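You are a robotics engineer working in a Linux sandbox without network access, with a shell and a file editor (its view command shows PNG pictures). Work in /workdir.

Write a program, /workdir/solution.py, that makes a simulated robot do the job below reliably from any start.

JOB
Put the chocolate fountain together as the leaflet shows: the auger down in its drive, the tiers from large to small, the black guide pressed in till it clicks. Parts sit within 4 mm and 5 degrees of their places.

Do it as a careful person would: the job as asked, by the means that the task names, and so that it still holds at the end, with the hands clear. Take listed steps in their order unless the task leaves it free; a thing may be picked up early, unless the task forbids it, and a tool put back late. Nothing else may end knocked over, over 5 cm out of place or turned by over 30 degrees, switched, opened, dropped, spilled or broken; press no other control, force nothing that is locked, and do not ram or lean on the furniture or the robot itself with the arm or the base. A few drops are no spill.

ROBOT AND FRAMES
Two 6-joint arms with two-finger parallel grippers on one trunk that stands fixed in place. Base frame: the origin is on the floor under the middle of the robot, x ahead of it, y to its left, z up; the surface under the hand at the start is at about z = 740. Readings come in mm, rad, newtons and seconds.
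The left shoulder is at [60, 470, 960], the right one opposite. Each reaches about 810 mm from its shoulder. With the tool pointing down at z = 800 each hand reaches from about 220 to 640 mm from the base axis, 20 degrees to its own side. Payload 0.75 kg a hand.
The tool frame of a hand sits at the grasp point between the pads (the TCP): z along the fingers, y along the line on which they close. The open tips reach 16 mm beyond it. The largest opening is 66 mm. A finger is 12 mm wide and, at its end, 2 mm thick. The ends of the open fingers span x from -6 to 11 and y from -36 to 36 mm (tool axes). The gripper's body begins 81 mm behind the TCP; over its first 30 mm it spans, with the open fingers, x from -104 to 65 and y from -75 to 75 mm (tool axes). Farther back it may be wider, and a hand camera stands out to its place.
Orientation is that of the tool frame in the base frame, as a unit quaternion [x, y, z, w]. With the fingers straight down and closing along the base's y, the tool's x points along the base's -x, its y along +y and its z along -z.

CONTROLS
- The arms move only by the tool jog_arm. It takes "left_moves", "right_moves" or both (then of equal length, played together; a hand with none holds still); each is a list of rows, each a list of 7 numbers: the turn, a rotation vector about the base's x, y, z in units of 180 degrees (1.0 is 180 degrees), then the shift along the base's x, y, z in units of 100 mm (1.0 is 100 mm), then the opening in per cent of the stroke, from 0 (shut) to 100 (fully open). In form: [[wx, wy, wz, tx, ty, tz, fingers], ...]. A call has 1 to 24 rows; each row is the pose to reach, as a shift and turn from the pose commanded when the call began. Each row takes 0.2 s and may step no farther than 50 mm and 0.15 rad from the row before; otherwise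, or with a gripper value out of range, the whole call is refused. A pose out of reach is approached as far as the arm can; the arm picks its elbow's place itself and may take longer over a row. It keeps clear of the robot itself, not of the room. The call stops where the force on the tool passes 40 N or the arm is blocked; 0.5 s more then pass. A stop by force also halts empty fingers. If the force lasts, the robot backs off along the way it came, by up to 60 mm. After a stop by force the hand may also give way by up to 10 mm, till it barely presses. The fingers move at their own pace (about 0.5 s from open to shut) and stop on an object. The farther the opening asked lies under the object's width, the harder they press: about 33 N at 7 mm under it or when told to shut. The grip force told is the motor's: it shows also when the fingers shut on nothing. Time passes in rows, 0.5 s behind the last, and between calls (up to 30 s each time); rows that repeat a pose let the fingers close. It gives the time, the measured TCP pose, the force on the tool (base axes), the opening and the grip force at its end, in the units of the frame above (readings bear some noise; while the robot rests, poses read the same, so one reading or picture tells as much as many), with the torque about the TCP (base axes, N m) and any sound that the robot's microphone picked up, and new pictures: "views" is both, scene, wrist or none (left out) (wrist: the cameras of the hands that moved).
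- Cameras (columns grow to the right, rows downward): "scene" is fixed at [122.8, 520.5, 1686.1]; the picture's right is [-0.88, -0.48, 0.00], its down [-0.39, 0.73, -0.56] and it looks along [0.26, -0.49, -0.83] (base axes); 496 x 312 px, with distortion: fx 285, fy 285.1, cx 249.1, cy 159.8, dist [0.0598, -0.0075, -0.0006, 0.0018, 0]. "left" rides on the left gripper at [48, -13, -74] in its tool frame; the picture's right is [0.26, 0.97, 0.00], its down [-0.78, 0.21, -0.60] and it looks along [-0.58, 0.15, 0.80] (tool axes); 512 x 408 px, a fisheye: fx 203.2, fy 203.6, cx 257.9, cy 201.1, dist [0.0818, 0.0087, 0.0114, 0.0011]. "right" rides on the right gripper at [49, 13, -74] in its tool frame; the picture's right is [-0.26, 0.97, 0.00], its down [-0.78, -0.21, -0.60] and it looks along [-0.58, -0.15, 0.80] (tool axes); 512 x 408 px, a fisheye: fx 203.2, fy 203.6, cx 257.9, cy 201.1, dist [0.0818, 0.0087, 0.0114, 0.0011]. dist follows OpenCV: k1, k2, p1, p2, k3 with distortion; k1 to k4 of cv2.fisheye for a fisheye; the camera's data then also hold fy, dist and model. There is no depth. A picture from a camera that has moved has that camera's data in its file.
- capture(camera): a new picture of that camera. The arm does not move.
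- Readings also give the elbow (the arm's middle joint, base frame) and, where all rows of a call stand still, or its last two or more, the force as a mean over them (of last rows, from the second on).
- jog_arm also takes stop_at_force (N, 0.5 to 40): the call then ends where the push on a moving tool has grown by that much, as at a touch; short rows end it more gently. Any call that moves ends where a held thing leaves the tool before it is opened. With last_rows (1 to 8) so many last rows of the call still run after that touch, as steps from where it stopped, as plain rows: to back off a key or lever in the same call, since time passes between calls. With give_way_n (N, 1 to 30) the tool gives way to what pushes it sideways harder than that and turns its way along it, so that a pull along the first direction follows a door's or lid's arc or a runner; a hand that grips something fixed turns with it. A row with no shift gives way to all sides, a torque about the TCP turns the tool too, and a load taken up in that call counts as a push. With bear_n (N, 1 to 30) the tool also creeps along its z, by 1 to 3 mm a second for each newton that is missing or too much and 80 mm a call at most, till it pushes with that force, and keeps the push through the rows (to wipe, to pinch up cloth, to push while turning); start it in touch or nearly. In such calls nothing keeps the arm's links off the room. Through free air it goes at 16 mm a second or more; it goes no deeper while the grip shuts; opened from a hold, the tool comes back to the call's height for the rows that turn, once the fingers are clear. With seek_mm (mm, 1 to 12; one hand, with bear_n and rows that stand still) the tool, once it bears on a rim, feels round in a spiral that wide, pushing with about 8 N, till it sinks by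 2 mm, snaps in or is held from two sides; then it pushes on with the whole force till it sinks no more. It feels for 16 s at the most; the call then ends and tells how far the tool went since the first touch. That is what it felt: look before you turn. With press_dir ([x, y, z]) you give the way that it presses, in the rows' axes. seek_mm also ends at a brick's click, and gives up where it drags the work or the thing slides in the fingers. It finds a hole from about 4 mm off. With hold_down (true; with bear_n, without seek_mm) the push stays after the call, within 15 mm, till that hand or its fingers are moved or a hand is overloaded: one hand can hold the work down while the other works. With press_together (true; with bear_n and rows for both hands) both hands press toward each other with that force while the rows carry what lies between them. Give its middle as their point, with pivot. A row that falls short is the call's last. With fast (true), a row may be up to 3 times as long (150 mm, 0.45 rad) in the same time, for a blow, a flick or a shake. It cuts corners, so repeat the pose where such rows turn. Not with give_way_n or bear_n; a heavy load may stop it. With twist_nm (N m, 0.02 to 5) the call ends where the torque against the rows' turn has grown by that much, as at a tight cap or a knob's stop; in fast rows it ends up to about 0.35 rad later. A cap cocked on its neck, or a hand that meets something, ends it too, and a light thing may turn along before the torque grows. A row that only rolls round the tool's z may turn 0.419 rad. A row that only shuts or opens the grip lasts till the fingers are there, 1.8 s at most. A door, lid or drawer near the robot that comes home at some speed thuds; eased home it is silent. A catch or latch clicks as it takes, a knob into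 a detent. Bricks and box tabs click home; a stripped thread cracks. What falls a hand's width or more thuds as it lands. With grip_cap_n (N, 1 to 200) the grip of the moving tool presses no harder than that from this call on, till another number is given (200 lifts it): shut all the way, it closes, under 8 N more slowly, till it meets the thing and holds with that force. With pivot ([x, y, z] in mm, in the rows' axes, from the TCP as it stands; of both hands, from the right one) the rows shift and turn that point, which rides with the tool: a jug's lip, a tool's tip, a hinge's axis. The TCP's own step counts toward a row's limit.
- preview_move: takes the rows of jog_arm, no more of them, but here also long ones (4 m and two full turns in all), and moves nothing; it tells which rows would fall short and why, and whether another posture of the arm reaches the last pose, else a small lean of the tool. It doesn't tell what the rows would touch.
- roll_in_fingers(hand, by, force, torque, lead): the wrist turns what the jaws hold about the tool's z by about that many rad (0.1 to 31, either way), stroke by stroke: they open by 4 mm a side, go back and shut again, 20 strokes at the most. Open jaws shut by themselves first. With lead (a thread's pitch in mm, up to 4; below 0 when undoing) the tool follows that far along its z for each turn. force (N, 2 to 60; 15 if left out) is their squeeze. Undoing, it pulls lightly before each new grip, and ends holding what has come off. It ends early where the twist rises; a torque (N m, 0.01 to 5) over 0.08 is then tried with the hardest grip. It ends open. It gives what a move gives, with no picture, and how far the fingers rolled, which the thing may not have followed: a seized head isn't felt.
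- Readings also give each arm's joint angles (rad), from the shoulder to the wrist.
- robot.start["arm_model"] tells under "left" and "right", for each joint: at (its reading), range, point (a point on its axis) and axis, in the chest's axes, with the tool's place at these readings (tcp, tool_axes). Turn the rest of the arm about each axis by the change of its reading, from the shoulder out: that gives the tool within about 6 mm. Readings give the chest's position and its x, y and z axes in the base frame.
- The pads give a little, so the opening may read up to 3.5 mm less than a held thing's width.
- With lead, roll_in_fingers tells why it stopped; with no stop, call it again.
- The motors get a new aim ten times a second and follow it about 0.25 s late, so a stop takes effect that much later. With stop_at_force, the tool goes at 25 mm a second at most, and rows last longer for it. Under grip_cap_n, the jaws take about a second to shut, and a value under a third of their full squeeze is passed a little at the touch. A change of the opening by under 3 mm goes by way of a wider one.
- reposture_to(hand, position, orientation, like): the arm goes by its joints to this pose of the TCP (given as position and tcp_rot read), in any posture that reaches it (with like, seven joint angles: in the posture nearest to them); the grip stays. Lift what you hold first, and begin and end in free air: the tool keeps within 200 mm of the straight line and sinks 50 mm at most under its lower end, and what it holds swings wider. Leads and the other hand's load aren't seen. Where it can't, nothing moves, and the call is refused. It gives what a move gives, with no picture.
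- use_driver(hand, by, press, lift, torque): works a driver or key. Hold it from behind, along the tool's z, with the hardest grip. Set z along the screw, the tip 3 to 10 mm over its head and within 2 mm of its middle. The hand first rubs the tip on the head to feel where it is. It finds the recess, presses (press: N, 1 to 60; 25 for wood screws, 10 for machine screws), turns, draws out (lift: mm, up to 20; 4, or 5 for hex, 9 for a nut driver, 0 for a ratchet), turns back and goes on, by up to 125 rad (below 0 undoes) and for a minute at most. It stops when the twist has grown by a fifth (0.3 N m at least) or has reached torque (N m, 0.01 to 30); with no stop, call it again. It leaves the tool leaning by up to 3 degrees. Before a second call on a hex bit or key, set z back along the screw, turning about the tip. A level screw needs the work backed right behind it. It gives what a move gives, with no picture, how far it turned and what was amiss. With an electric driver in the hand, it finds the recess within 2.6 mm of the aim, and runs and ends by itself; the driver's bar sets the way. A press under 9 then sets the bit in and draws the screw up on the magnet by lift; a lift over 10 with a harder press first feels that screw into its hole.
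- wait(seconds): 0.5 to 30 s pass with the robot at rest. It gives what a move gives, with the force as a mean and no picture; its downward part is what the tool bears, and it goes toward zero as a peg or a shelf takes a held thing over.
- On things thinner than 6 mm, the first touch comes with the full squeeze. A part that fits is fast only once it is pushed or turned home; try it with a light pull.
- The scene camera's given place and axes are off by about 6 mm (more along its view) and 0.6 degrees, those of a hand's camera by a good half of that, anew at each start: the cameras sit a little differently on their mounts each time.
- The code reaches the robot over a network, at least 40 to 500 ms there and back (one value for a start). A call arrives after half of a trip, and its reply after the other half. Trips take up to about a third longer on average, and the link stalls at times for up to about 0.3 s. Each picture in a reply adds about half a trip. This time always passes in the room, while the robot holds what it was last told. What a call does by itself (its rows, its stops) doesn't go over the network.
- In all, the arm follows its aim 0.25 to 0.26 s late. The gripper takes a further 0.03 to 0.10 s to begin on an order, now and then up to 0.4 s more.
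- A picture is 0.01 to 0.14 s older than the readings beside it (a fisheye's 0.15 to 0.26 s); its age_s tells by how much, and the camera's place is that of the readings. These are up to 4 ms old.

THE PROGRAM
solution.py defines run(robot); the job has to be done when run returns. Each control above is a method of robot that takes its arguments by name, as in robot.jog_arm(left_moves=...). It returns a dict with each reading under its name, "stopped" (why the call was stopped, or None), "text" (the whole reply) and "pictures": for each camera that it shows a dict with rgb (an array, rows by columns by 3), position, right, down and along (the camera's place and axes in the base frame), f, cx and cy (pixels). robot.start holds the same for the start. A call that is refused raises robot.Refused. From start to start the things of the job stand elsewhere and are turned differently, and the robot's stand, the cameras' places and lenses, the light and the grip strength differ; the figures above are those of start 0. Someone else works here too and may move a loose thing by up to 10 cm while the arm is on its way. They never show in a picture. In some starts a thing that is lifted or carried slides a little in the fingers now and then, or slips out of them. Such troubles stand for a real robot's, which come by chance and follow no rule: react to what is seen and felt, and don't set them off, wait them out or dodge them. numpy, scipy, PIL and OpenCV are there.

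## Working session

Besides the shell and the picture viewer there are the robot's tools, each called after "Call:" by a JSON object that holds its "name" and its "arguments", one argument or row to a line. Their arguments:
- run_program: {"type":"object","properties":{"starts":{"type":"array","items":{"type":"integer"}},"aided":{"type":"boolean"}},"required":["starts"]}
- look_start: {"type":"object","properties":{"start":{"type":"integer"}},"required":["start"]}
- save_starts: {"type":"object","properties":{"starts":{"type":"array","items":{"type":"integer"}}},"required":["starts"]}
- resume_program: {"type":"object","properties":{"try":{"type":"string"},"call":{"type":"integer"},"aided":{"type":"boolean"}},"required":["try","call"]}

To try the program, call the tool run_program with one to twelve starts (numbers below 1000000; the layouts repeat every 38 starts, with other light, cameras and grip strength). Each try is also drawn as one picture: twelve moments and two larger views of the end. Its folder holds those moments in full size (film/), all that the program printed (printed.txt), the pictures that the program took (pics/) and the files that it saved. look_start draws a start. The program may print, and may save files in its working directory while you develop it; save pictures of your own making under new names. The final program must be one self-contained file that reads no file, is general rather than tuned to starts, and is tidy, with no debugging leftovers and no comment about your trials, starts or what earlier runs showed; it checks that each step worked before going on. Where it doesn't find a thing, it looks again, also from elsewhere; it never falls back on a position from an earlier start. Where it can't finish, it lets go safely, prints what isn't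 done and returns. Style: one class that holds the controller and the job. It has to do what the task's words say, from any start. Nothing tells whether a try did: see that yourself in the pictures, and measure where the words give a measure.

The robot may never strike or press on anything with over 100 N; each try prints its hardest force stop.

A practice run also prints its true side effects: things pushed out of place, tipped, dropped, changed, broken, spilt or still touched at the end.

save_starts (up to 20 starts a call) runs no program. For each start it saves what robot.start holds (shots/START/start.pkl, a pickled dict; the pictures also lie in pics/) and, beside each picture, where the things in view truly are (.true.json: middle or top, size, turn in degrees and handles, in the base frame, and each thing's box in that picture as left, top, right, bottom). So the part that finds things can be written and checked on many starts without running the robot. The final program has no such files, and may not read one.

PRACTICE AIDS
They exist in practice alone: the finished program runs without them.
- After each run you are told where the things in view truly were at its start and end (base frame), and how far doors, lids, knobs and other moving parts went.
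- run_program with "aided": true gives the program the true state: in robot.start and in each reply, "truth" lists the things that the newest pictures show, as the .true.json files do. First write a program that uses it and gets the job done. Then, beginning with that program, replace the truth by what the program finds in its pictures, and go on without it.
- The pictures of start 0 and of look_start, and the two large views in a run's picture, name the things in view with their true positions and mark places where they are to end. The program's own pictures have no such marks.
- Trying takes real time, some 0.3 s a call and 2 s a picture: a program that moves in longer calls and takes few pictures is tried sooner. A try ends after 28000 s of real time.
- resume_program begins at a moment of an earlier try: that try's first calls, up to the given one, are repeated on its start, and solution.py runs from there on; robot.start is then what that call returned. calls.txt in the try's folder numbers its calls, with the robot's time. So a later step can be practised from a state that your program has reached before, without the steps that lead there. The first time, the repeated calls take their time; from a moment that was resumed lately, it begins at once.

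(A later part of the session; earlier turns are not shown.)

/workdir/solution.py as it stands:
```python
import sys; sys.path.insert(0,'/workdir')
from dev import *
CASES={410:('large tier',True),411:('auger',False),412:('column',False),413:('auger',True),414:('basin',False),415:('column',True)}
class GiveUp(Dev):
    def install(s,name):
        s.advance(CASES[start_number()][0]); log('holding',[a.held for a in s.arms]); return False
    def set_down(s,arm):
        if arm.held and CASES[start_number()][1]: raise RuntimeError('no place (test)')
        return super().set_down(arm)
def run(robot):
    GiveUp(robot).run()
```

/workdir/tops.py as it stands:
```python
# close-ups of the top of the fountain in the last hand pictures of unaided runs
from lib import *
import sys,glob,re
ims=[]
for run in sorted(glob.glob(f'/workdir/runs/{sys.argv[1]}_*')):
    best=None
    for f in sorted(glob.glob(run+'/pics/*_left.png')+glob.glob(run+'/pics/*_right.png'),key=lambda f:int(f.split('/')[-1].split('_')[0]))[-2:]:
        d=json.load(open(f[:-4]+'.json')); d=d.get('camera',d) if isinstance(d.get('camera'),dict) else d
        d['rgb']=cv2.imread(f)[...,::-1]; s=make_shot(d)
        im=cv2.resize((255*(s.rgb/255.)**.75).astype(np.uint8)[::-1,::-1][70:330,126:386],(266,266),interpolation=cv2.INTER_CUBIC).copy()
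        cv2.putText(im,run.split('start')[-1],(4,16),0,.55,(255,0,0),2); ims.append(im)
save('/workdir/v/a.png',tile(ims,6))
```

Call:
{"name": "run_program", "arguments": {
  "starts": [410,411,412,413,414,415],
  "aided": true
}}

```text
start 410: the program ran to its end; ended at 120 s after 55 calls; force stops 0; side effects: none; picture: runs/037_start410/film.png
truly, at the start (base frame, mm): fountain base middle [596.0, 139.0, 802.0], turned -102.0 degrees; fountain basin middle [416.0, 499.0, 773.0], turned 70.0 degrees; fountain column middle [440.0, 150.0, 846.0], turned 147.0 degrees; fountain auger middle [538.0, -127.0, 861.0], turned -91.0 degrees; large tier middle [340.0, -160.0, 775.0], turned 86.0 degrees; middle tier middle [338.0, 21.0, 772.0], turned 24.0 degrees; small tier middle [331.0, 296.0, 771.0], turned -13.0 degrees; fountain crown middle [435.0, 235.0, 768.0], turned 23.0 degrees; auger guide middle [364.0, 157.0, 771.0], turned 95.0 degrees; auger holder middle [538.0, -127.0, 776.0], turned -91.0 degrees; walnut serving board middle [469.0, 189.0, 747.0], turned -91.0 degrees
truly, at the end (base frame, mm): fountain base middle [596.0, 139.0, 802.0], turned -102.0 degrees; fountain basin middle [416.0, 499.0, 773.0], turned 70.0 degrees; fountain column middle [440.0, 150.0, 846.0], turned 147.0 degrees; fountain auger middle [538.0, -127.0, 861.0], turned -91.0 degrees; large tier middle [341.0, -161.0, 775.0], turned 85.0 degrees; middle tier middle [338.0, 21.0, 772.0], turned 24.0 degrees; small tier middle [331.0, 296.0, 771.0], turned -13.0 degrees; fountain crown middle [435.0, 235.0, 768.0], turned 23.0 degrees; auger guide middle [364.0, 157.0, 771.0], turned 95.0 degrees
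while clearing the left hand: no place (test)
Not fitted: basin, column, auger, large tier, middle tier, small tier, crown, guide

start 411: the program ran to its end; ended at 109 s after 54 calls; force stops 0; side effects: none; picture: runs/037_start411/film.png
truly, at the start (base frame, mm): fountain base middle [515.0, 82.0, 802.0], turned 1.0 degrees; fountain basin middle [526.0, 407.0, 773.0], turned 10.0 degrees; fountain column middle [595.0, -53.0, 846.0], turned -22.0 degrees; fountain auger middle [522.0, -153.0, 861.0], turned -88.0 degrees; large tier middle [334.0, -228.0, 775.0], turned 84.0 degrees; middle tier middle [306.0, 19.0, 772.0], turned -120.0 degrees; small tier middle [292.0, 229.0, 771.0], turned -50.0 degrees; fountain crown middle [287.0, 458.0, 768.0], turned 19.0 degrees; auger guide middle [393.0, 221.0, 771.0], turned 66.0 degrees; auger holder middle [522.0, -153.0, 776.0], turned -88.0 degrees; walnut serving board middle [435.0, 159.0, 747.0], turned -88.0 degrees
truly, at the end (base frame, mm): fountain base middle [515.0, 82.0, 802.0], turned 1.0 degrees; fountain basin middle [526.0, 407.0, 773.0], turned 10.0 degrees; fountain column middle [595.0, -53.0, 846.0], turned -22.0 degrees; fountain auger middle [307.0, -96.0, 765.0], turned -92.0 degrees; large tier middle [334.0, -228.0, 775.0], turned 84.0 degrees; middle tier middle [306.0, 19.0, 772.0], turned -120.0 degrees; small tier middle [292.0, 229.0, 771.0], turned -50.0 degrees; fountain crown middle [287.0, 458.0, 768.0], turned 19.0 degrees; auger guide middle [393.0, 221.0, 771.0], turned 66.0 degrees
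Not fitted: basin, column, auger, large tier, middle tier, small tier, crown, guide

start 412: the program ran to its end; ended at 127 s after 53 calls; force stops 0; side effects: none; picture: runs/037_start412/film.png
truly, at the start (base frame, mm): fountain base middle [579.0, -28.0, 802.0], turned -106.0 degrees; fountain basin middle [561.0, 302.0, 773.0], turned 121.0 degrees; fountain column middle [602.0, -175.0, 846.0], turned -135.0 degrees; fountain auger middle [548.0, -255.0, 861.0], turned -90.0 degrees; large tier middle [363.0, -339.0, 775.0], turned -11.0 degrees; middle tier middle [394.0, -59.0, 772.0], turned 98.0 degrees; small tier middle [336.0, 137.0, 771.0], turned -9.0 degrees; fountain crown middle [315.0, 340.0, 768.0], turned 78.0 degrees; auger guide middle [480.0, -221.0, 771.0], turned -31.0 degrees; walnut serving board middle [473.0, 60.0, 747.0], turned -90.0 degrees; auger holder middle [548.0, -255.0, 776.0], turned -90.0 degrees
truly, at the end (base frame, mm): fountain base middle [579.0, -28.0, 802.0], turned -106.0 degrees; fountain basin middle [561.0, 302.0, 773.0], turned 121.0 degrees; fountain column middle [333.0, -199.0, 846.0], turned -135.0 degrees; fountain auger middle [548.0, -255.0, 861.0], turned -90.0 degrees; large tier middle [363.0, -339.0, 775.0], turned -11.0 degrees; middle tier middle [394.0, -59.0, 772.0], turned 98.0 degrees; small tier middle [336.0, 137.0, 771.0], turned -9.0 degrees; fountain crown middle [315.0, 340.0, 768.0], turned 78.0 degrees; auger guide middle [480.0, -221.0, 771.0], turned -31.0 degrees; auger holder middle [548.0, -255.0, 776.0], turned -90.0 degrees
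Not fitted: basin, column, auger, large tier, middle tier, small tier, crown, guide

start 413: the program ran to its end; ended at 118 s after 48 calls; force stops 0; side effects: none; picture: runs/037_start413/film.png
truly, at the start (base frame, mm): fountain base middle [580.0, -2.0, 802.0], turned 137.0 degrees; fountain basin middle [570.0, 249.0, 773.0], turned -81.0 degrees; fountain column middle [643.0, -201.0, 846.0], turned -83.0 degrees; fountain auger middle [550.0, -238.0, 861.0], turned -89.0 degrees; large tier middle [352.0, -333.0, 772.0], turned -10.0 degrees; middle tier middle [371.0, -110.0, 772.0], turned 107.0 degrees; small tier middle [321.0, 170.0, 771.0], turned -100.0 degrees; fountain crown middle [356.0, 386.0, 768.0], turned -4.0 degrees; auger guide middle [409.0, 63.0, 771.0], turned 147.0 degrees; auger holder middle [550.0, -238.0, 776.0], turned -89.0 degrees; walnut serving board middle [467.0, 75.0, 747.0], turned -89.0 degrees
truly, at the end (base frame, mm): fountain base middle [580.0, -2.0, 802.0], turned 137.0 degrees; fountain basin middle [570.0, 249.0, 773.0], turned -81.0 degrees; fountain column middle [643.0, -201.0, 846.0], turned -83.0 degrees; fountain auger middle [548.0, -235.0, 861.0], turned -69.0 degrees; large tier middle [352.0, -333.0, 772.0], turned -10.0 degrees; middle tier middle [371.0, -110.0, 772.0], turned 107.0 degrees; small tier middle [321.0, 170.0, 771.0], turned -100.0 degrees; fountain crown middle [356.0, 386.0, 768.0], turned -4.0 degrees; auger guide middle [409.0, 63.0, 771.0], turned 147.0 degrees
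while clearing the right hand: no place (test)
Not fitted: basin, column, auger, large tier, middle tier, small tier, crown, guide

start 414: the program ran to its end; ended at 223 s after 91 calls; force stops 0; side effects: none; picture: runs/037_start414/film.png
truly, at the start (base frame, mm): fountain base middle [556.0, 33.0, 802.0], turned -89.0 degrees; fountain basin middle [523.0, 248.0, 773.0], turned -89.0 degrees; fountain column middle [777.0, -201.0, 765.0], turned 81.0 degrees; fountain auger middle [556.0, -282.0, 861.0], turned -89.0 degrees; large tier middle [375.0, -376.0, 775.0], turned -106.0 degrees; middle tier middle [512.0, -156.0, 772.0], turned 166.0 degrees; small tier middle [362.0, 126.0, 771.0], turned 167.0 degrees; fountain crown middle [352.0, 364.0, 768.0], turned -10.0 degrees; auger guide middle [407.0, 1.0, 771.0], turned 29.0 degrees; walnut serving board middle [476.0, 32.0, 747.0], turned -89.0 degrees; auger holder middle [556.0, -282.0, 776.0], turned -89.0 degrees
truly, at the end (base frame, mm): fountain base middle [556.0, 33.0, 802.0], turned -89.0 degrees; fountain basin middle [526.0, 251.0, 773.0], turned -90.0 degrees; fountain column middle [777.0, -201.0, 765.0], turned 81.0 degrees; fountain auger middle [556.0, -282.0, 861.0], turned -89.0 degrees; large tier middle [375.0, -376.0, 775.0], turned -106.0 degrees; middle tier middle [512.0, -156.0, 772.0], turned 166.0 degrees; small tier middle [362.0, 126.0, 771.0], turned 167.0 degrees; fountain crown middle [352.0, 364.0, 768.0], turned -10.0 degrees; auger guide middle [407.0, 1.0, 771.0], turned 29.0 degrees; auger holder middle [556.0, -282.0, 776.0], turned -89.0 degrees
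while clearing the left hand: no place to bring the basin to
Not fitted: basin, column, auger, large tier, middle tier, small tier, crown, guide

start 415: the program ran to its end; ended at 103 s after 52 calls; force stops 0; side effects: none; picture: runs/037_start415/film.png
truly, at the start (base frame, mm): fountain base middle [503.0, 60.0, 802.0], turned -90.0 degrees; fountain basin middle [526.0, 321.0, 773.0], turned 73.0 degrees; fountain column middle [582.0, -177.0, 846.0], turned 61.0 degrees; fountain auger middle [498.0, -255.0, 861.0], turned -90.0 degrees; large tier middle [361.0, -337.0, 775.0], turned 160.0 degrees; middle tier middle [348.0, -92.0, 772.0], turned -90.0 degrees; small tier middle [301.0, 213.0, 771.0], turned 69.0 degrees; fountain crown middle [286.0, 346.0, 768.0], turned -81.0 degrees; auger guide middle [375.0, 29.0, 771.0], turned 59.0 degrees; walnut serving board middle [423.0, 60.0, 747.0], turned -90.0 degrees; auger holder middle [498.0, -255.0, 776.0], turned -90.0 degrees
truly, at the end (base frame, mm): fountain base middle [503.0, 60.0, 802.0], turned -90.0 degrees; fountain basin middle [526.0, 321.0, 773.0], turned 73.0 degrees; fountain column middle [581.0, -172.0, 846.0], turned 59.0 degrees; fountain auger middle [498.0, -255.0, 861.0], turned -90.0 degrees; large tier middle [361.0, -337.0, 775.0], turned 160.0 degrees; middle tier middle [348.0, -92.0, 772.0], turned -90.0 degrees; small tier middle [301.0, 213.0, 771.0], turned 69.0 degrees; fountain crown middle [286.0, 346.0, 768.0], turned -81.0 degrees; auger guide middle [375.0, 29.0, 771.0], turned 59.0 degrees; auger holder middle [498.0, -255.0, 776.0], turned -90.0 degrees
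Not fitted: basin, column, auger, large tier, middle tier, small tier, crown, guide
```

```bash
cd /workdir && cp v3_solution.py solution.py; sed -n '/SURVEY/,$p' runs/037_start415/log.txt | cut -c1-170
```

```text
SURVEY 1 keyed True yaw -1.1 missing [] boar 9:0.88 base 10:0.72 basi 13:0.81 larg 6:0.70 hold 8:0.75 auge 8:0.66 colu 10:0.78 midd 6:0.69 smal 10:0.67 crow 12:0.81 guid 
pick #23  column right pitch 45 az -31 at [ 583.4 -187.2  754. ]
  look 8 column 0.76/334 d[1.2 0.8 0.7] tilt[-0. -0.]
  look 9 column 0.76/343 d[0.1 0.2 0.5] tilt[-0.  -0.1]
  look 10 column 0.46/338 d[ 6.4 -7.4  1. ] tilt[-0.3  0.6]
  look 11 column 0.76/423 d[ 0.2 -0.2 -0.1] tilt[-0.1  0.1]
  look 12 column 0.77/375 d[0.1 0.1 0.3] tilt[ 0.3 -0.2]
let_go #44  column 30.8
  look 13 column 0.77/312 d[-5.2  2.9 -0.1] tilt[-0.1 -0.1]
holding [None, None]
```

```bash
cd /workdir && cmp solution.py v3_solution.py && echo final-file
```

```text
final-file
```

Call:
{"name": "run_program", "arguments": {
  "starts": [340,341,342,349,350,355,363,368,373,375,376,377]
}}

```text
start 340: the program ran to its end; ended at 1007 s after 514 calls; force stops 0; side effects: none; picture: runs/038_start340/film.png
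truly, at the start (base frame, mm): fountain base middle [537.0, 96.0, 802.0], turned -90.0 degrees; fountain basin middle [557.0, 369.0, 773.0], turned -95.0 degrees; fountain column middle [625.0, -251.0, 846.0], turned 65.0 degrees; fountain auger middle [532.0, -218.0, 861.0], turned -90.0 degrees; large tier middle [357.0, -289.0, 775.0], turned -136.0 degrees; middle tier middle [502.0, -90.0, 772.0], turned -139.0 degrees; small tier middle [323.0, 235.0, 771.0], turned 114.0 degrees; fountain crown middle [359.0, 434.0, 768.0], turned -71.0 degrees; auger guide middle [358.0, 137.0, 771.0], turned -11.0 degrees; walnut serving board middle [457.0, 96.0, 747.0], turned -90.0 degrees; auger holder middle [532.0, -219.0, 776.0], turned -90.0 degrees
truly, at the end (base frame, mm): fountain base middle [537.0, 96.0, 802.0], turned -90.0 degrees; fountain basin middle [543.0, 96.0, 848.0], turned -107.0 degrees; fountain column middle [543.0, 96.0, 924.0], turned 73.0 degrees; large tier middle [543.0, 96.0, 903.0], turned -93.0 degrees; middle tier middle [542.0, 96.0, 945.0], turned -111.0 degrees; small tier middle [543.0, 96.0, 984.0], turned 176.0 degrees; fountain crown middle [543.0, 97.0, 1019.0], turned -175.0 degrees; auger guide middle [545.0, 94.0, 1031.0], turned -64.0 degrees; auger holder middle [531.0, -218.0, 776.0], turned -90.0 degrees
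The fountain is assembled and its guide has clicked.

start 341: the program ran to its end; ended at 829 s after 468 calls; force stops 0; side effects: none; picture: runs/038_start341/film.png
truly, at the start (base frame, mm): fountain base middle [540.0, 50.0, 802.0], turned -90.0 degrees; fountain basin middle [533.0, 316.0, 773.0], turned -136.0 degrees; fountain column middle [610.0, -90.0, 846.0], turned 171.0 degrees; fountain auger middle [533.0, -265.0, 861.0], turned -90.0 degrees; large tier middle [388.0, -264.0, 775.0], turned -90.0 degrees; middle tier middle [384.0, -101.0, 772.0], turned -90.0 degrees; small tier middle [318.0, 170.0, 771.0], turned -42.0 degrees; fountain crown middle [317.0, 289.0, 768.0], turned 94.0 degrees; auger guide middle [502.0, -104.0, 771.0], turned -105.0 degrees; auger holder middle [533.0, -265.0, 776.0], turned -90.0 degrees; walnut serving board middle [460.0, 50.0, 747.0], turned -90.0 degrees
truly, at the end (base frame, mm): fountain base middle [540.0, 50.0, 802.0], turned -90.0 degrees; fountain basin middle [545.0, 50.0, 848.0], turned -138.0 degrees; fountain column middle [545.0, 50.0, 924.0], turned -167.0 degrees; large tier middle [545.0, 50.0, 903.0], turned -30.0 degrees; middle tier middle [545.0, 49.0, 945.0], turned -68.0 degrees; small tier middle [545.0, 49.0, 984.0], turned 41.0 degrees; fountain crown middle [545.0, 50.0, 1019.0], turned 161.0 degrees; auger guide middle [546.0, 47.0, 1031.0], turned -72.0 degrees; auger holder middle [533.0, -265.0, 776.0], turned -90.0 degrees
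The fountain is assembled and its guide has clicked.

start 342: the program ran to its end; ended at 1087 s after 600 calls; force stops 0; side effects: none; picture: runs/038_start342/film.png
truly, at the start (base frame, mm): fountain base middle [554.0, 87.0, 802.0], turned -89.0 degrees; fountain basin middle [559.0, 366.0, 773.0], turned 155.0 degrees; fountain column middle [656.0, -196.0, 846.0], turned -173.0 degrees; fountain auger middle [557.0, -228.0, 861.0], turned -89.0 degrees; large tier middle [398.0, -258.0, 775.0], turned 96.0 degrees; middle tier middle [349.0, 81.0, 772.0], turned -112.0 degrees; small tier middle [341.0, -101.0, 771.0], turned 159.0 degrees; fountain crown middle [355.0, 388.0, 768.0], turned 10.0 degrees; auger guide middle [372.0, 297.0, 771.0], turned -134.0 degrees; auger holder middle [557.0, -228.0, 776.0], turned -89.0 degrees; walnut serving board middle [474.0, 85.0, 747.0], turned -89.0 degrees
truly, at the end (base frame, mm): fountain base middle [554.0, 87.0, 802.0], turned -89.0 degrees; fountain basin middle [560.0, 87.0, 848.0], turned 152.0 degrees; fountain column middle [560.0, 86.0, 924.0], turned 180.0 degrees; large tier middle [561.0, 86.0, 903.0], turned 157.0 degrees; middle tier middle [560.0, 87.0, 945.0], turned -82.0 degrees; small tier middle [560.0, 86.0, 984.0], turned -178.0 degrees; fountain crown middle [560.0, 87.0, 1019.0], turned 62.0 degrees; auger guide middle [562.0, 83.0, 1031.0], turned -59.0 degrees
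basin: the basin is not where it was expected
The fountain is assembled and its guide has clicked.

start 349: the program ran to its end; ended at 992 s after 548 calls; force stops 0; side effects: none; picture: runs/038_start349/film.png
truly, at the start (base frame, mm): fountain base middle [541.0, 44.0, 802.0], turned -91.0 degrees; fountain basin middle [522.0, 357.0, 773.0], turned 71.0 degrees; fountain column middle [720.0, -135.0, 818.0], turned -114.0 degrees; fountain auger middle [532.0, -271.0, 861.0], turned -91.0 degrees; large tier middle [385.0, -349.0, 775.0], turned -88.0 degrees; middle tier middle [354.0, -76.0, 772.0], turned 155.0 degrees; small tier middle [358.0, 176.0, 771.0], turned -91.0 degrees; fountain crown middle [305.0, 320.0, 768.0], turned -91.0 degrees; auger guide middle [427.0, 78.0, 771.0], turned -94.0 degrees; walnut serving board middle [461.0, 45.0, 747.0], turned -91.0 degrees; auger holder middle [532.0, -271.0, 776.0], turned -91.0 degrees
truly, at the end (base frame, mm): fountain base middle [541.0, 44.0, 802.0], turned -91.0 degrees; fountain basin middle [546.0, 43.0, 848.0], turned 63.0 degrees; fountain column middle [546.0, 44.0, 924.0], turned -118.0 degrees; large tier middle [547.0, 44.0, 903.0], turned 10.0 degrees; middle tier middle [546.0, 44.0, 945.0], turned 162.0 degrees; small tier middle [547.0, 44.0, 984.0], turned -40.0 degrees; fountain crown middle [546.0, 44.0, 1019.0], turned -23.0 degrees; auger guide middle [544.0, 40.0, 1031.0], turned -117.0 degrees; auger holder middle [532.0, -271.0, 776.0], turned -91.0 degrees
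The fountain is assembled and its guide has clicked.

start 350: the program ran to its end; ended at 852 s after 464 calls; force stops 0; side effects: none; picture: runs/038_start350/film.png
truly, at the start (base frame, mm): fountain base middle [516.0, 69.0, 802.0], turned 4.0 degrees; fountain basin middle [543.0, 312.0, 773.0], turned -11.0 degrees; fountain column middle [316.0, 53.0, 846.0], turned 81.0 degrees; fountain auger middle [574.0, -237.0, 861.0], turned -87.0 degrees; large tier middle [438.0, -272.0, 775.0], turned 72.0 degrees; middle tier middle [369.0, -83.0, 772.0], turned 92.0 degrees; small tier middle [331.0, 169.0, 771.0], turned -85.0 degrees; fountain crown middle [352.0, 401.0, 768.0], turned 55.0 degrees; auger guide middle [336.0, 250.0, 771.0], turned -166.0 degrees; walnut serving board middle [483.0, 73.0, 747.0], turned -87.0 degrees; auger holder middle [574.0, -238.0, 776.0], turned -87.0 degrees
truly, at the end (base frame, mm): fountain base middle [516.0, 68.0, 802.0], turned 4.0 degrees; fountain basin middle [516.0, 74.0, 848.0], turned -24.0 degrees; fountain column middle [516.0, 74.0, 924.0], turned 135.0 degrees; large tier middle [516.0, 74.0, 903.0], turned 36.0 degrees; middle tier middle [516.0, 73.0, 945.0], turned 112.0 degrees; small tier middle [516.0, 74.0, 984.0], turned -165.0 degrees; fountain crown middle [516.0, 74.0, 1019.0], turned -34.0 degrees; auger guide middle [516.0, 77.0, 1031.0], turned 96.0 degrees
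The fountain is assembled and its guide has clicked.

start 355: the program ran to its end; ended at 838 s after 462 calls; force stops 0; side effects: none; picture: runs/038_start355/film.png
truly, at the start (base frame, mm): fountain base middle [580.0, 195.0, 802.0], turned -89.0 degrees; fountain basin middle [493.0, 502.0, 773.0], turned 1.0 degrees; fountain column middle [587.0, 44.0, 846.0], turned 151.0 degrees; fountain auger middle [581.0, -120.0, 861.0], turned -89.0 degrees; large tier middle [442.0, -212.0, 775.0], turned -86.0 degrees; middle tier middle [404.0, 37.0, 772.0], turned 89.0 degrees; small tier middle [426.0, 290.0, 771.0], turned -162.0 degrees; fountain crown middle [329.0, 428.0, 768.0], turned 48.0 degrees; auger guide middle [363.0, 134.0, 771.0], turned 80.0 degrees; auger holder middle [581.0, -120.0, 776.0], turned -89.0 degrees; walnut serving board middle [501.0, 193.0, 747.0], turned -89.0 degrees
truly, at the end (base frame, mm): fountain base middle [580.0, 195.0, 802.0], turned -89.0 degrees; fountain basin middle [586.0, 194.0, 848.0], turned -12.0 degrees; fountain column middle [586.0, 194.0, 924.0], turned 136.0 degrees; large tier middle [587.0, 193.0, 903.0], turned -46.0 degrees; middle tier middle [586.0, 193.0, 945.0], turned 90.0 degrees; small tier middle [586.0, 193.0, 984.0], turned -120.0 degrees; fountain crown middle [586.0, 194.0, 1019.0], turned -27.0 degrees; auger guide middle [588.0, 197.0, 1031.0], turned 58.0 degrees
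The fountain is assembled and its guide has clicked.

start 363: the program ran to its end; ended at 1048 s after 446 calls; force stops 0; side effects: none; picture: runs/038_start363/film.png
truly, at the start (base frame, mm): fountain base middle [589.0, 10.0, 802.0], turned 19.0 degrees; fountain basin middle [558.0, 277.0, 773.0], turned 149.0 degrees; fountain column middle [601.0, -348.0, 846.0], turned -42.0 degrees; fountain auger middle [565.0, -271.0, 861.0], turned -89.0 degrees; large tier middle [420.0, -273.0, 775.0], turned -89.0 degrees; middle tier middle [413.0, -110.0, 772.0], turned -89.0 degrees; small tier middle [339.0, 147.0, 771.0], turned -95.0 degrees; fountain crown middle [431.0, 88.0, 768.0], turned 91.0 degrees; auger guide middle [319.0, 4.0, 771.0], turned 27.0 degrees; auger holder middle [565.0, -271.0, 776.0], turned -89.0 degrees; walnut serving board middle [487.0, 43.0, 747.0], turned -89.0 degrees
truly, at the end (base frame, mm): fountain base middle [589.0, 10.0, 802.0], turned 19.0 degrees; fountain basin middle [587.0, 15.0, 848.0], turned 155.0 degrees; fountain column middle [587.0, 16.0, 924.0], turned -40.0 degrees; large tier middle [587.0, 16.0, 903.0], turned -26.0 degrees; middle tier middle [587.0, 15.0, 945.0], turned -71.0 degrees; small tier middle [587.0, 15.0, 984.0], turned -25.0 degrees; fountain crown middle [587.0, 16.0, 1019.0], turned 133.0 degrees; auger guide middle [588.0, 19.0, 1031.0], turned 86.0 degrees; auger holder middle [566.0, -271.0, 776.0], turned -89.0 degrees
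The fountain is assembled and its guide has clicked.

start 368: the program ran to its end; ended at 1110 s after 567 calls; force stops 0; side effects: none; picture: runs/038_start368/film.png
truly, at the start (base frame, mm): fountain base middle [596.0, 220.0, 802.0], turned -98.0 degrees; fountain basin middle [529.0, 509.0, 773.0], turned -7.0 degrees; fountain column middle [579.0, 29.0, 846.0], turned -3.0 degrees; fountain auger middle [553.0, -117.0, 861.0], turned -89.0 degrees; large tier middle [381.0, -215.0, 774.0], turned 150.0 degrees; middle tier middle [342.0, 69.0, 772.0], turned 151.0 degrees; small tier middle [361.0, 324.0, 771.0], turned -89.0 degrees; fountain crown middle [305.0, 475.0, 768.0], turned 12.0 degrees; auger guide middle [415.0, 221.0, 771.0], turned 90.0 degrees; walnut serving board middle [470.0, 196.0, 747.0], turned -89.0 degrees; auger holder middle [553.0, -117.0, 776.0], turned -89.0 degrees
truly, at the end (base frame, mm): fountain base middle [596.0, 219.0, 802.0], turned -98.0 degrees; fountain basin middle [602.0, 218.0, 848.0], turned -22.0 degrees; fountain column middle [602.0, 218.0, 924.0], turned 40.0 degrees; large tier middle [602.0, 218.0, 903.0], turned -179.0 degrees; middle tier middle [602.0, 218.0, 945.0], turned -144.0 degrees; small tier middle [602.0, 218.0, 984.0], turned -36.0 degrees; fountain crown middle [602.0, 218.0, 1019.0], turned -72.0 degrees; auger guide middle [605.0, 221.0, 1031.0], turned 50.0 degrees
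middle tier: the left arm was stopped: stopped in row 10 (left hand): the held thing left the tool; the commanded pose is now the measured one
small tier: the left arm was stopped: stopped in row 9 (left hand): the held thing left the tool; the commanded pose is now the measured one
The fountain is assembled and its guide has clicked.

start 373: the program ran to its end; ended at 890 s after 482 calls; force stops 0; side effects: none; picture: runs/038_start373/film.png
truly, at the start (base frame, mm): fountain base middle [515.0, 82.0, 802.0], turned 1.0 degrees; fountain basin middle [526.0, 407.0, 773.0], turned 10.0 degrees; fountain column middle [595.0, -53.0, 846.0], turned -22.0 degrees; fountain auger middle [522.0, -153.0, 861.0], turned -88.0 degrees; large tier middle [334.0, -228.0, 775.0], turned 84.0 degrees; middle tier middle [306.0, 19.0, 772.0], turned -120.0 degrees; small tier middle [292.0, 229.0, 771.0], turned -50.0 degrees; fountain crown middle [287.0, 458.0, 768.0], turned 19.0 degrees; auger guide middle [393.0, 221.0, 771.0], turned 66.0 degrees; walnut serving board middle [435.0, 159.0, 747.0], turned -88.0 degrees; auger holder middle [522.0, -153.0, 776.0], turned -88.0 degrees
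truly, at the end (base frame, mm): fountain base middle [515.0, 82.0, 802.0], turned 1.0 degrees; fountain basin middle [515.0, 87.0, 848.0], turned -9.0 degrees; fountain column middle [516.0, 87.0, 924.0], turned -53.0 degrees; large tier middle [516.0, 86.0, 903.0], turned 128.0 degrees; middle tier middle [516.0, 87.0, 945.0], turned -114.0 degrees; small tier middle [516.0, 87.0, 984.0], turned 47.0 degrees; fountain crown middle [516.0, 87.0, 1019.0], turned -79.0 degrees; auger guide middle [515.0, 91.0, 1031.0], turned 112.0 degrees
The fountain is assembled and its guide has clicked.

start 375: the program ran to its end; ended at 949 s after 440 calls; force stops 0; side effects: none; picture: runs/038_start375/film.png
truly, at the start (base frame, mm): fountain base middle [580.0, -2.0, 802.0], turned 137.0 degrees; fountain basin middle [570.0, 249.0, 773.0], turned -81.0 degrees; fountain column middle [643.0, -201.0, 846.0], turned -83.0 degrees; fountain auger middle [550.0, -238.0, 861.0], turned -89.0 degrees; large tier middle [352.0, -333.0, 772.0], turned -10.0 degrees; middle tier middle [371.0, -110.0, 772.0], turned 107.0 degrees; small tier middle [321.0, 170.0, 771.0], turned -100.0 degrees; fountain crown middle [356.0, 386.0, 768.0], turned -4.0 degrees; auger guide middle [409.0, 63.0, 771.0], turned 147.0 degrees; auger holder middle [550.0, -238.0, 776.0], turned -89.0 degrees; walnut serving board middle [467.0, 75.0, 747.0], turned -89.0 degrees
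truly, at the end (base frame, mm): fountain base middle [580.0, -2.0, 802.0], turned 137.0 degrees; fountain basin middle [577.0, -6.0, 848.0], turned -122.0 degrees; fountain column middle [577.0, -6.0, 924.0], turned -98.0 degrees; large tier middle [577.0, -6.0, 903.0], turned 101.0 degrees; middle tier middle [577.0, -5.0, 945.0], turned 63.0 degrees; small tier middle [577.0, -6.0, 984.0], turned -25.0 degrees; fountain crown middle [577.0, -5.0, 1019.0], turned 68.0 degrees; auger guide middle [576.0, -2.0, 1031.0], turned 110.0 degrees
The fountain is assembled and its guide has clicked.

start 376: the program ran to its end; ended at 981 s after 543 calls; force stops 0; side effects: none; picture: runs/038_start376/film.png
truly, at the start (base frame, mm): fountain base middle [556.0, 33.0, 802.0], turned -89.0 degrees; fountain basin middle [523.0, 248.0, 773.0], turned -89.0 degrees; fountain column middle [777.0, -201.0, 765.0], turned 81.0 degrees; fountain auger middle [556.0, -282.0, 861.0], turned -89.0 degrees; large tier middle [375.0, -376.0, 775.0], turned -106.0 degrees; middle tier middle [512.0, -155.0, 772.0], turned 166.0 degrees; small tier middle [362.0, 126.0, 771.0], turned 167.0 degrees; fountain crown middle [352.0, 364.0, 768.0], turned -10.0 degrees; auger guide middle [407.0, 2.0, 771.0], turned 29.0 degrees; walnut serving board middle [476.0, 32.0, 747.0], turned -89.0 degrees
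truly, at the end (base frame, mm): fountain base middle [556.0, 33.0, 802.0], turned -89.0 degrees; fountain basin middle [561.0, 33.0, 848.0], turned -82.0 degrees; fountain column middle [562.0, 32.0, 924.0], turned 19.0 degrees; large tier middle [562.0, 33.0, 903.0], turned 0.0 degrees; middle tier middle [561.0, 32.0, 945.0], turned -157.0 degrees; small tier middle [561.0, 32.0, 984.0], turned -140.0 degrees; fountain crown middle [562.0, 32.0, 1019.0], turned 49.0 degrees; auger guide middle [565.0, 33.0, 1031.0], turned 12.0 degrees; auger holder middle [556.0, -282.0, 776.0], turned -89.0 degrees
The fountain is assembled and its guide has clicked.

start 377: the program ran to its end; ended at 796 s after 452 calls; force stops 0; side effects: none; picture: runs/038_start377/film.png
truly, at the start (base frame, mm): fountain base middle [503.0, 60.0, 802.0], turned -90.0 degrees; fountain basin middle [526.0, 321.0, 773.0], turned 73.0 degrees; fountain column middle [582.0, -177.0, 846.0], turned 61.0 degrees; fountain auger middle [498.0, -255.0, 861.0], turned -90.0 degrees; large tier middle [361.0, -337.0, 775.0], turned 160.0 degrees; middle tier middle [348.0, -92.0, 772.0], turned -90.0 degrees; small tier middle [301.0, 213.0, 771.0], turned 69.0 degrees; fountain crown middle [286.0, 346.0, 768.0], turned -82.0 degrees; auger guide middle [375.0, 29.0, 771.0], turned 59.0 degrees; walnut serving board middle [423.0, 60.0, 747.0], turned -90.0 degrees; auger holder middle [498.0, -255.0, 776.0], turned -90.0 degrees
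truly, at the end (base frame, mm): fountain base middle [503.0, 60.0, 802.0], turned -90.0 degrees; fountain basin middle [509.0, 60.0, 848.0], turned 63.0 degrees; fountain column middle [509.0, 60.0, 924.0], turned 114.0 degrees; large tier middle [509.0, 61.0, 903.0], turned 115.0 degrees; middle tier middle [509.0, 60.0, 945.0], turned -73.0 degrees; small tier middle [509.0, 60.0, 984.0], turned 137.0 degrees; fountain crown middle [509.0, 60.0, 1019.0], turned -28.0 degrees; auger guide middle [511.0, 63.0, 1031.0], turned 45.0 degrees; auger holder middle [498.0, -255.0, 776.0], turned -90.0 degrees
The fountain is assembled and its guide has clicked.
```

```bash
cd /workdir && cmp solution.py v3_solution.py && echo same && wc -l solution.py && python tops.py 038 && ls
```

```text
same
1540 solution.py
__pycache__
build.sh
campose.pkl
dev.py
devlib.py
devsol.py
e1.py
e10.py
e11.py
e12.py
e13.py
e14.py
e15.py
e16.py
e17.py
e18.py
e2.py
e3.py
e4.py
e5.py
e6.py
e7.py
e8.py
e9.py
ed.py
fallen.pkl
fing.py
fitlib.py
g1.py
g2.py
g3.py
g4.py
g5.py
g6.py
g7.py
geo.py
kin.py
lib.py
mock.py
mont.py
off.py
pics
play.py
runs
seq.py
shapefit.pkl
shapefit.py
sheet.py
shots
solution.py
src
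src_v1
src_v2
src_v2b
start0
summ.py
survey.py
t1.py
t2.py
t3.py
tops.py
v
v1_solution.py
v2_solution.py
v3_solution.py
x1.py
x2.py
```

View /workdir/v/a.png

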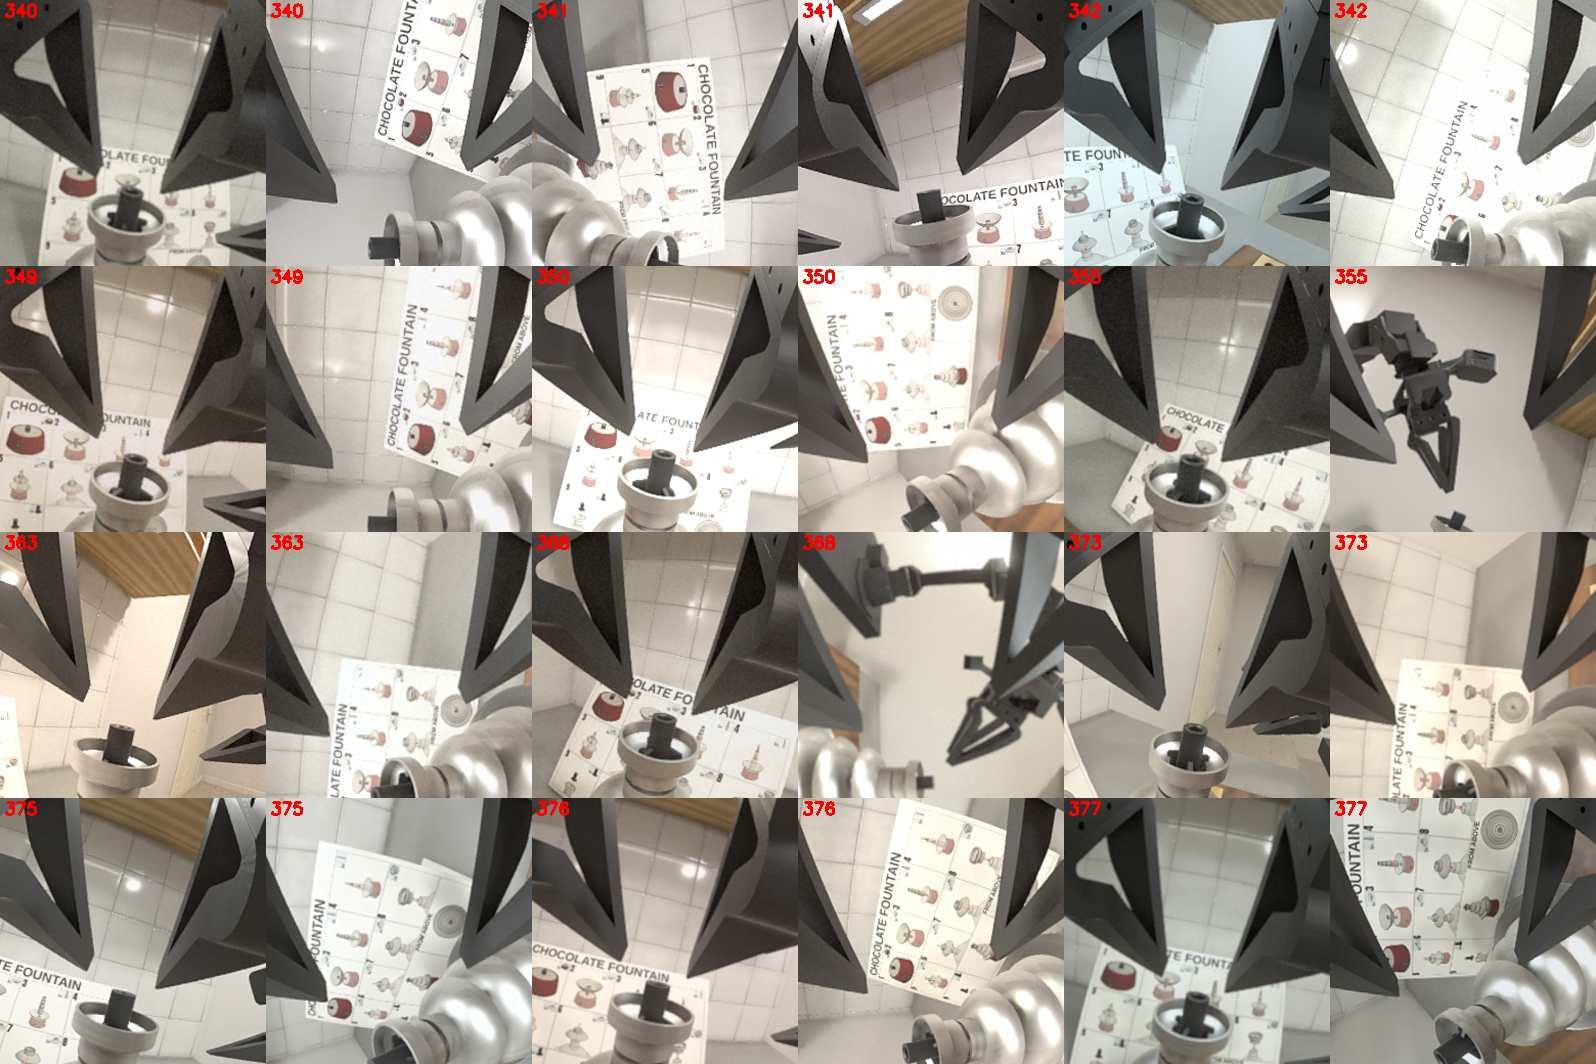

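```bash
cd /workdir && cat tops.py && ls runs | tail -15
```

```text
# close-ups of the top of the fountain in the last hand pictures of unaided runs
from lib import *
import sys,glob,re
ims=[]
for run in sorted(glob.glob(f'/workdir/runs/{sys.argv[1]}_*')):
    best=None
    for f in sorted(glob.glob(run+'/pics/*_left.png')+glob.glob(run+'/pics/*_right.png'),key=lambda f:int(f.split('/')[-1].split('_')[0]))[-2:]:
        d=json.load(open(f[:-4]+'.json')); d=d.get('camera',d) if isinstance(d.get('camera'),dict) else d
        d['rgb']=cv2.imread(f)[...,::-1]; s=make_shot(d)
        im=cv2.resize((255*(s.rgb/255.)**.75).astype(np.uint8)[::-1,::-1][70:330,126:386],(266,266),interpolation=cv2.INTER_CUBIC).copy()
        cv2.putText(im,run.split('start')[-1],(4,16),0,.55,(255,0,0),2); ims.append(im)
save('/workdir/v/a.png',tile(ims,6))
037_start413
037_start414
037_start415
038_start340
038_start341
038_start342
038_start349
038_start350
038_start355
038_start363
038_start368
038_start373
038_start375
038_start376
038_start377
```

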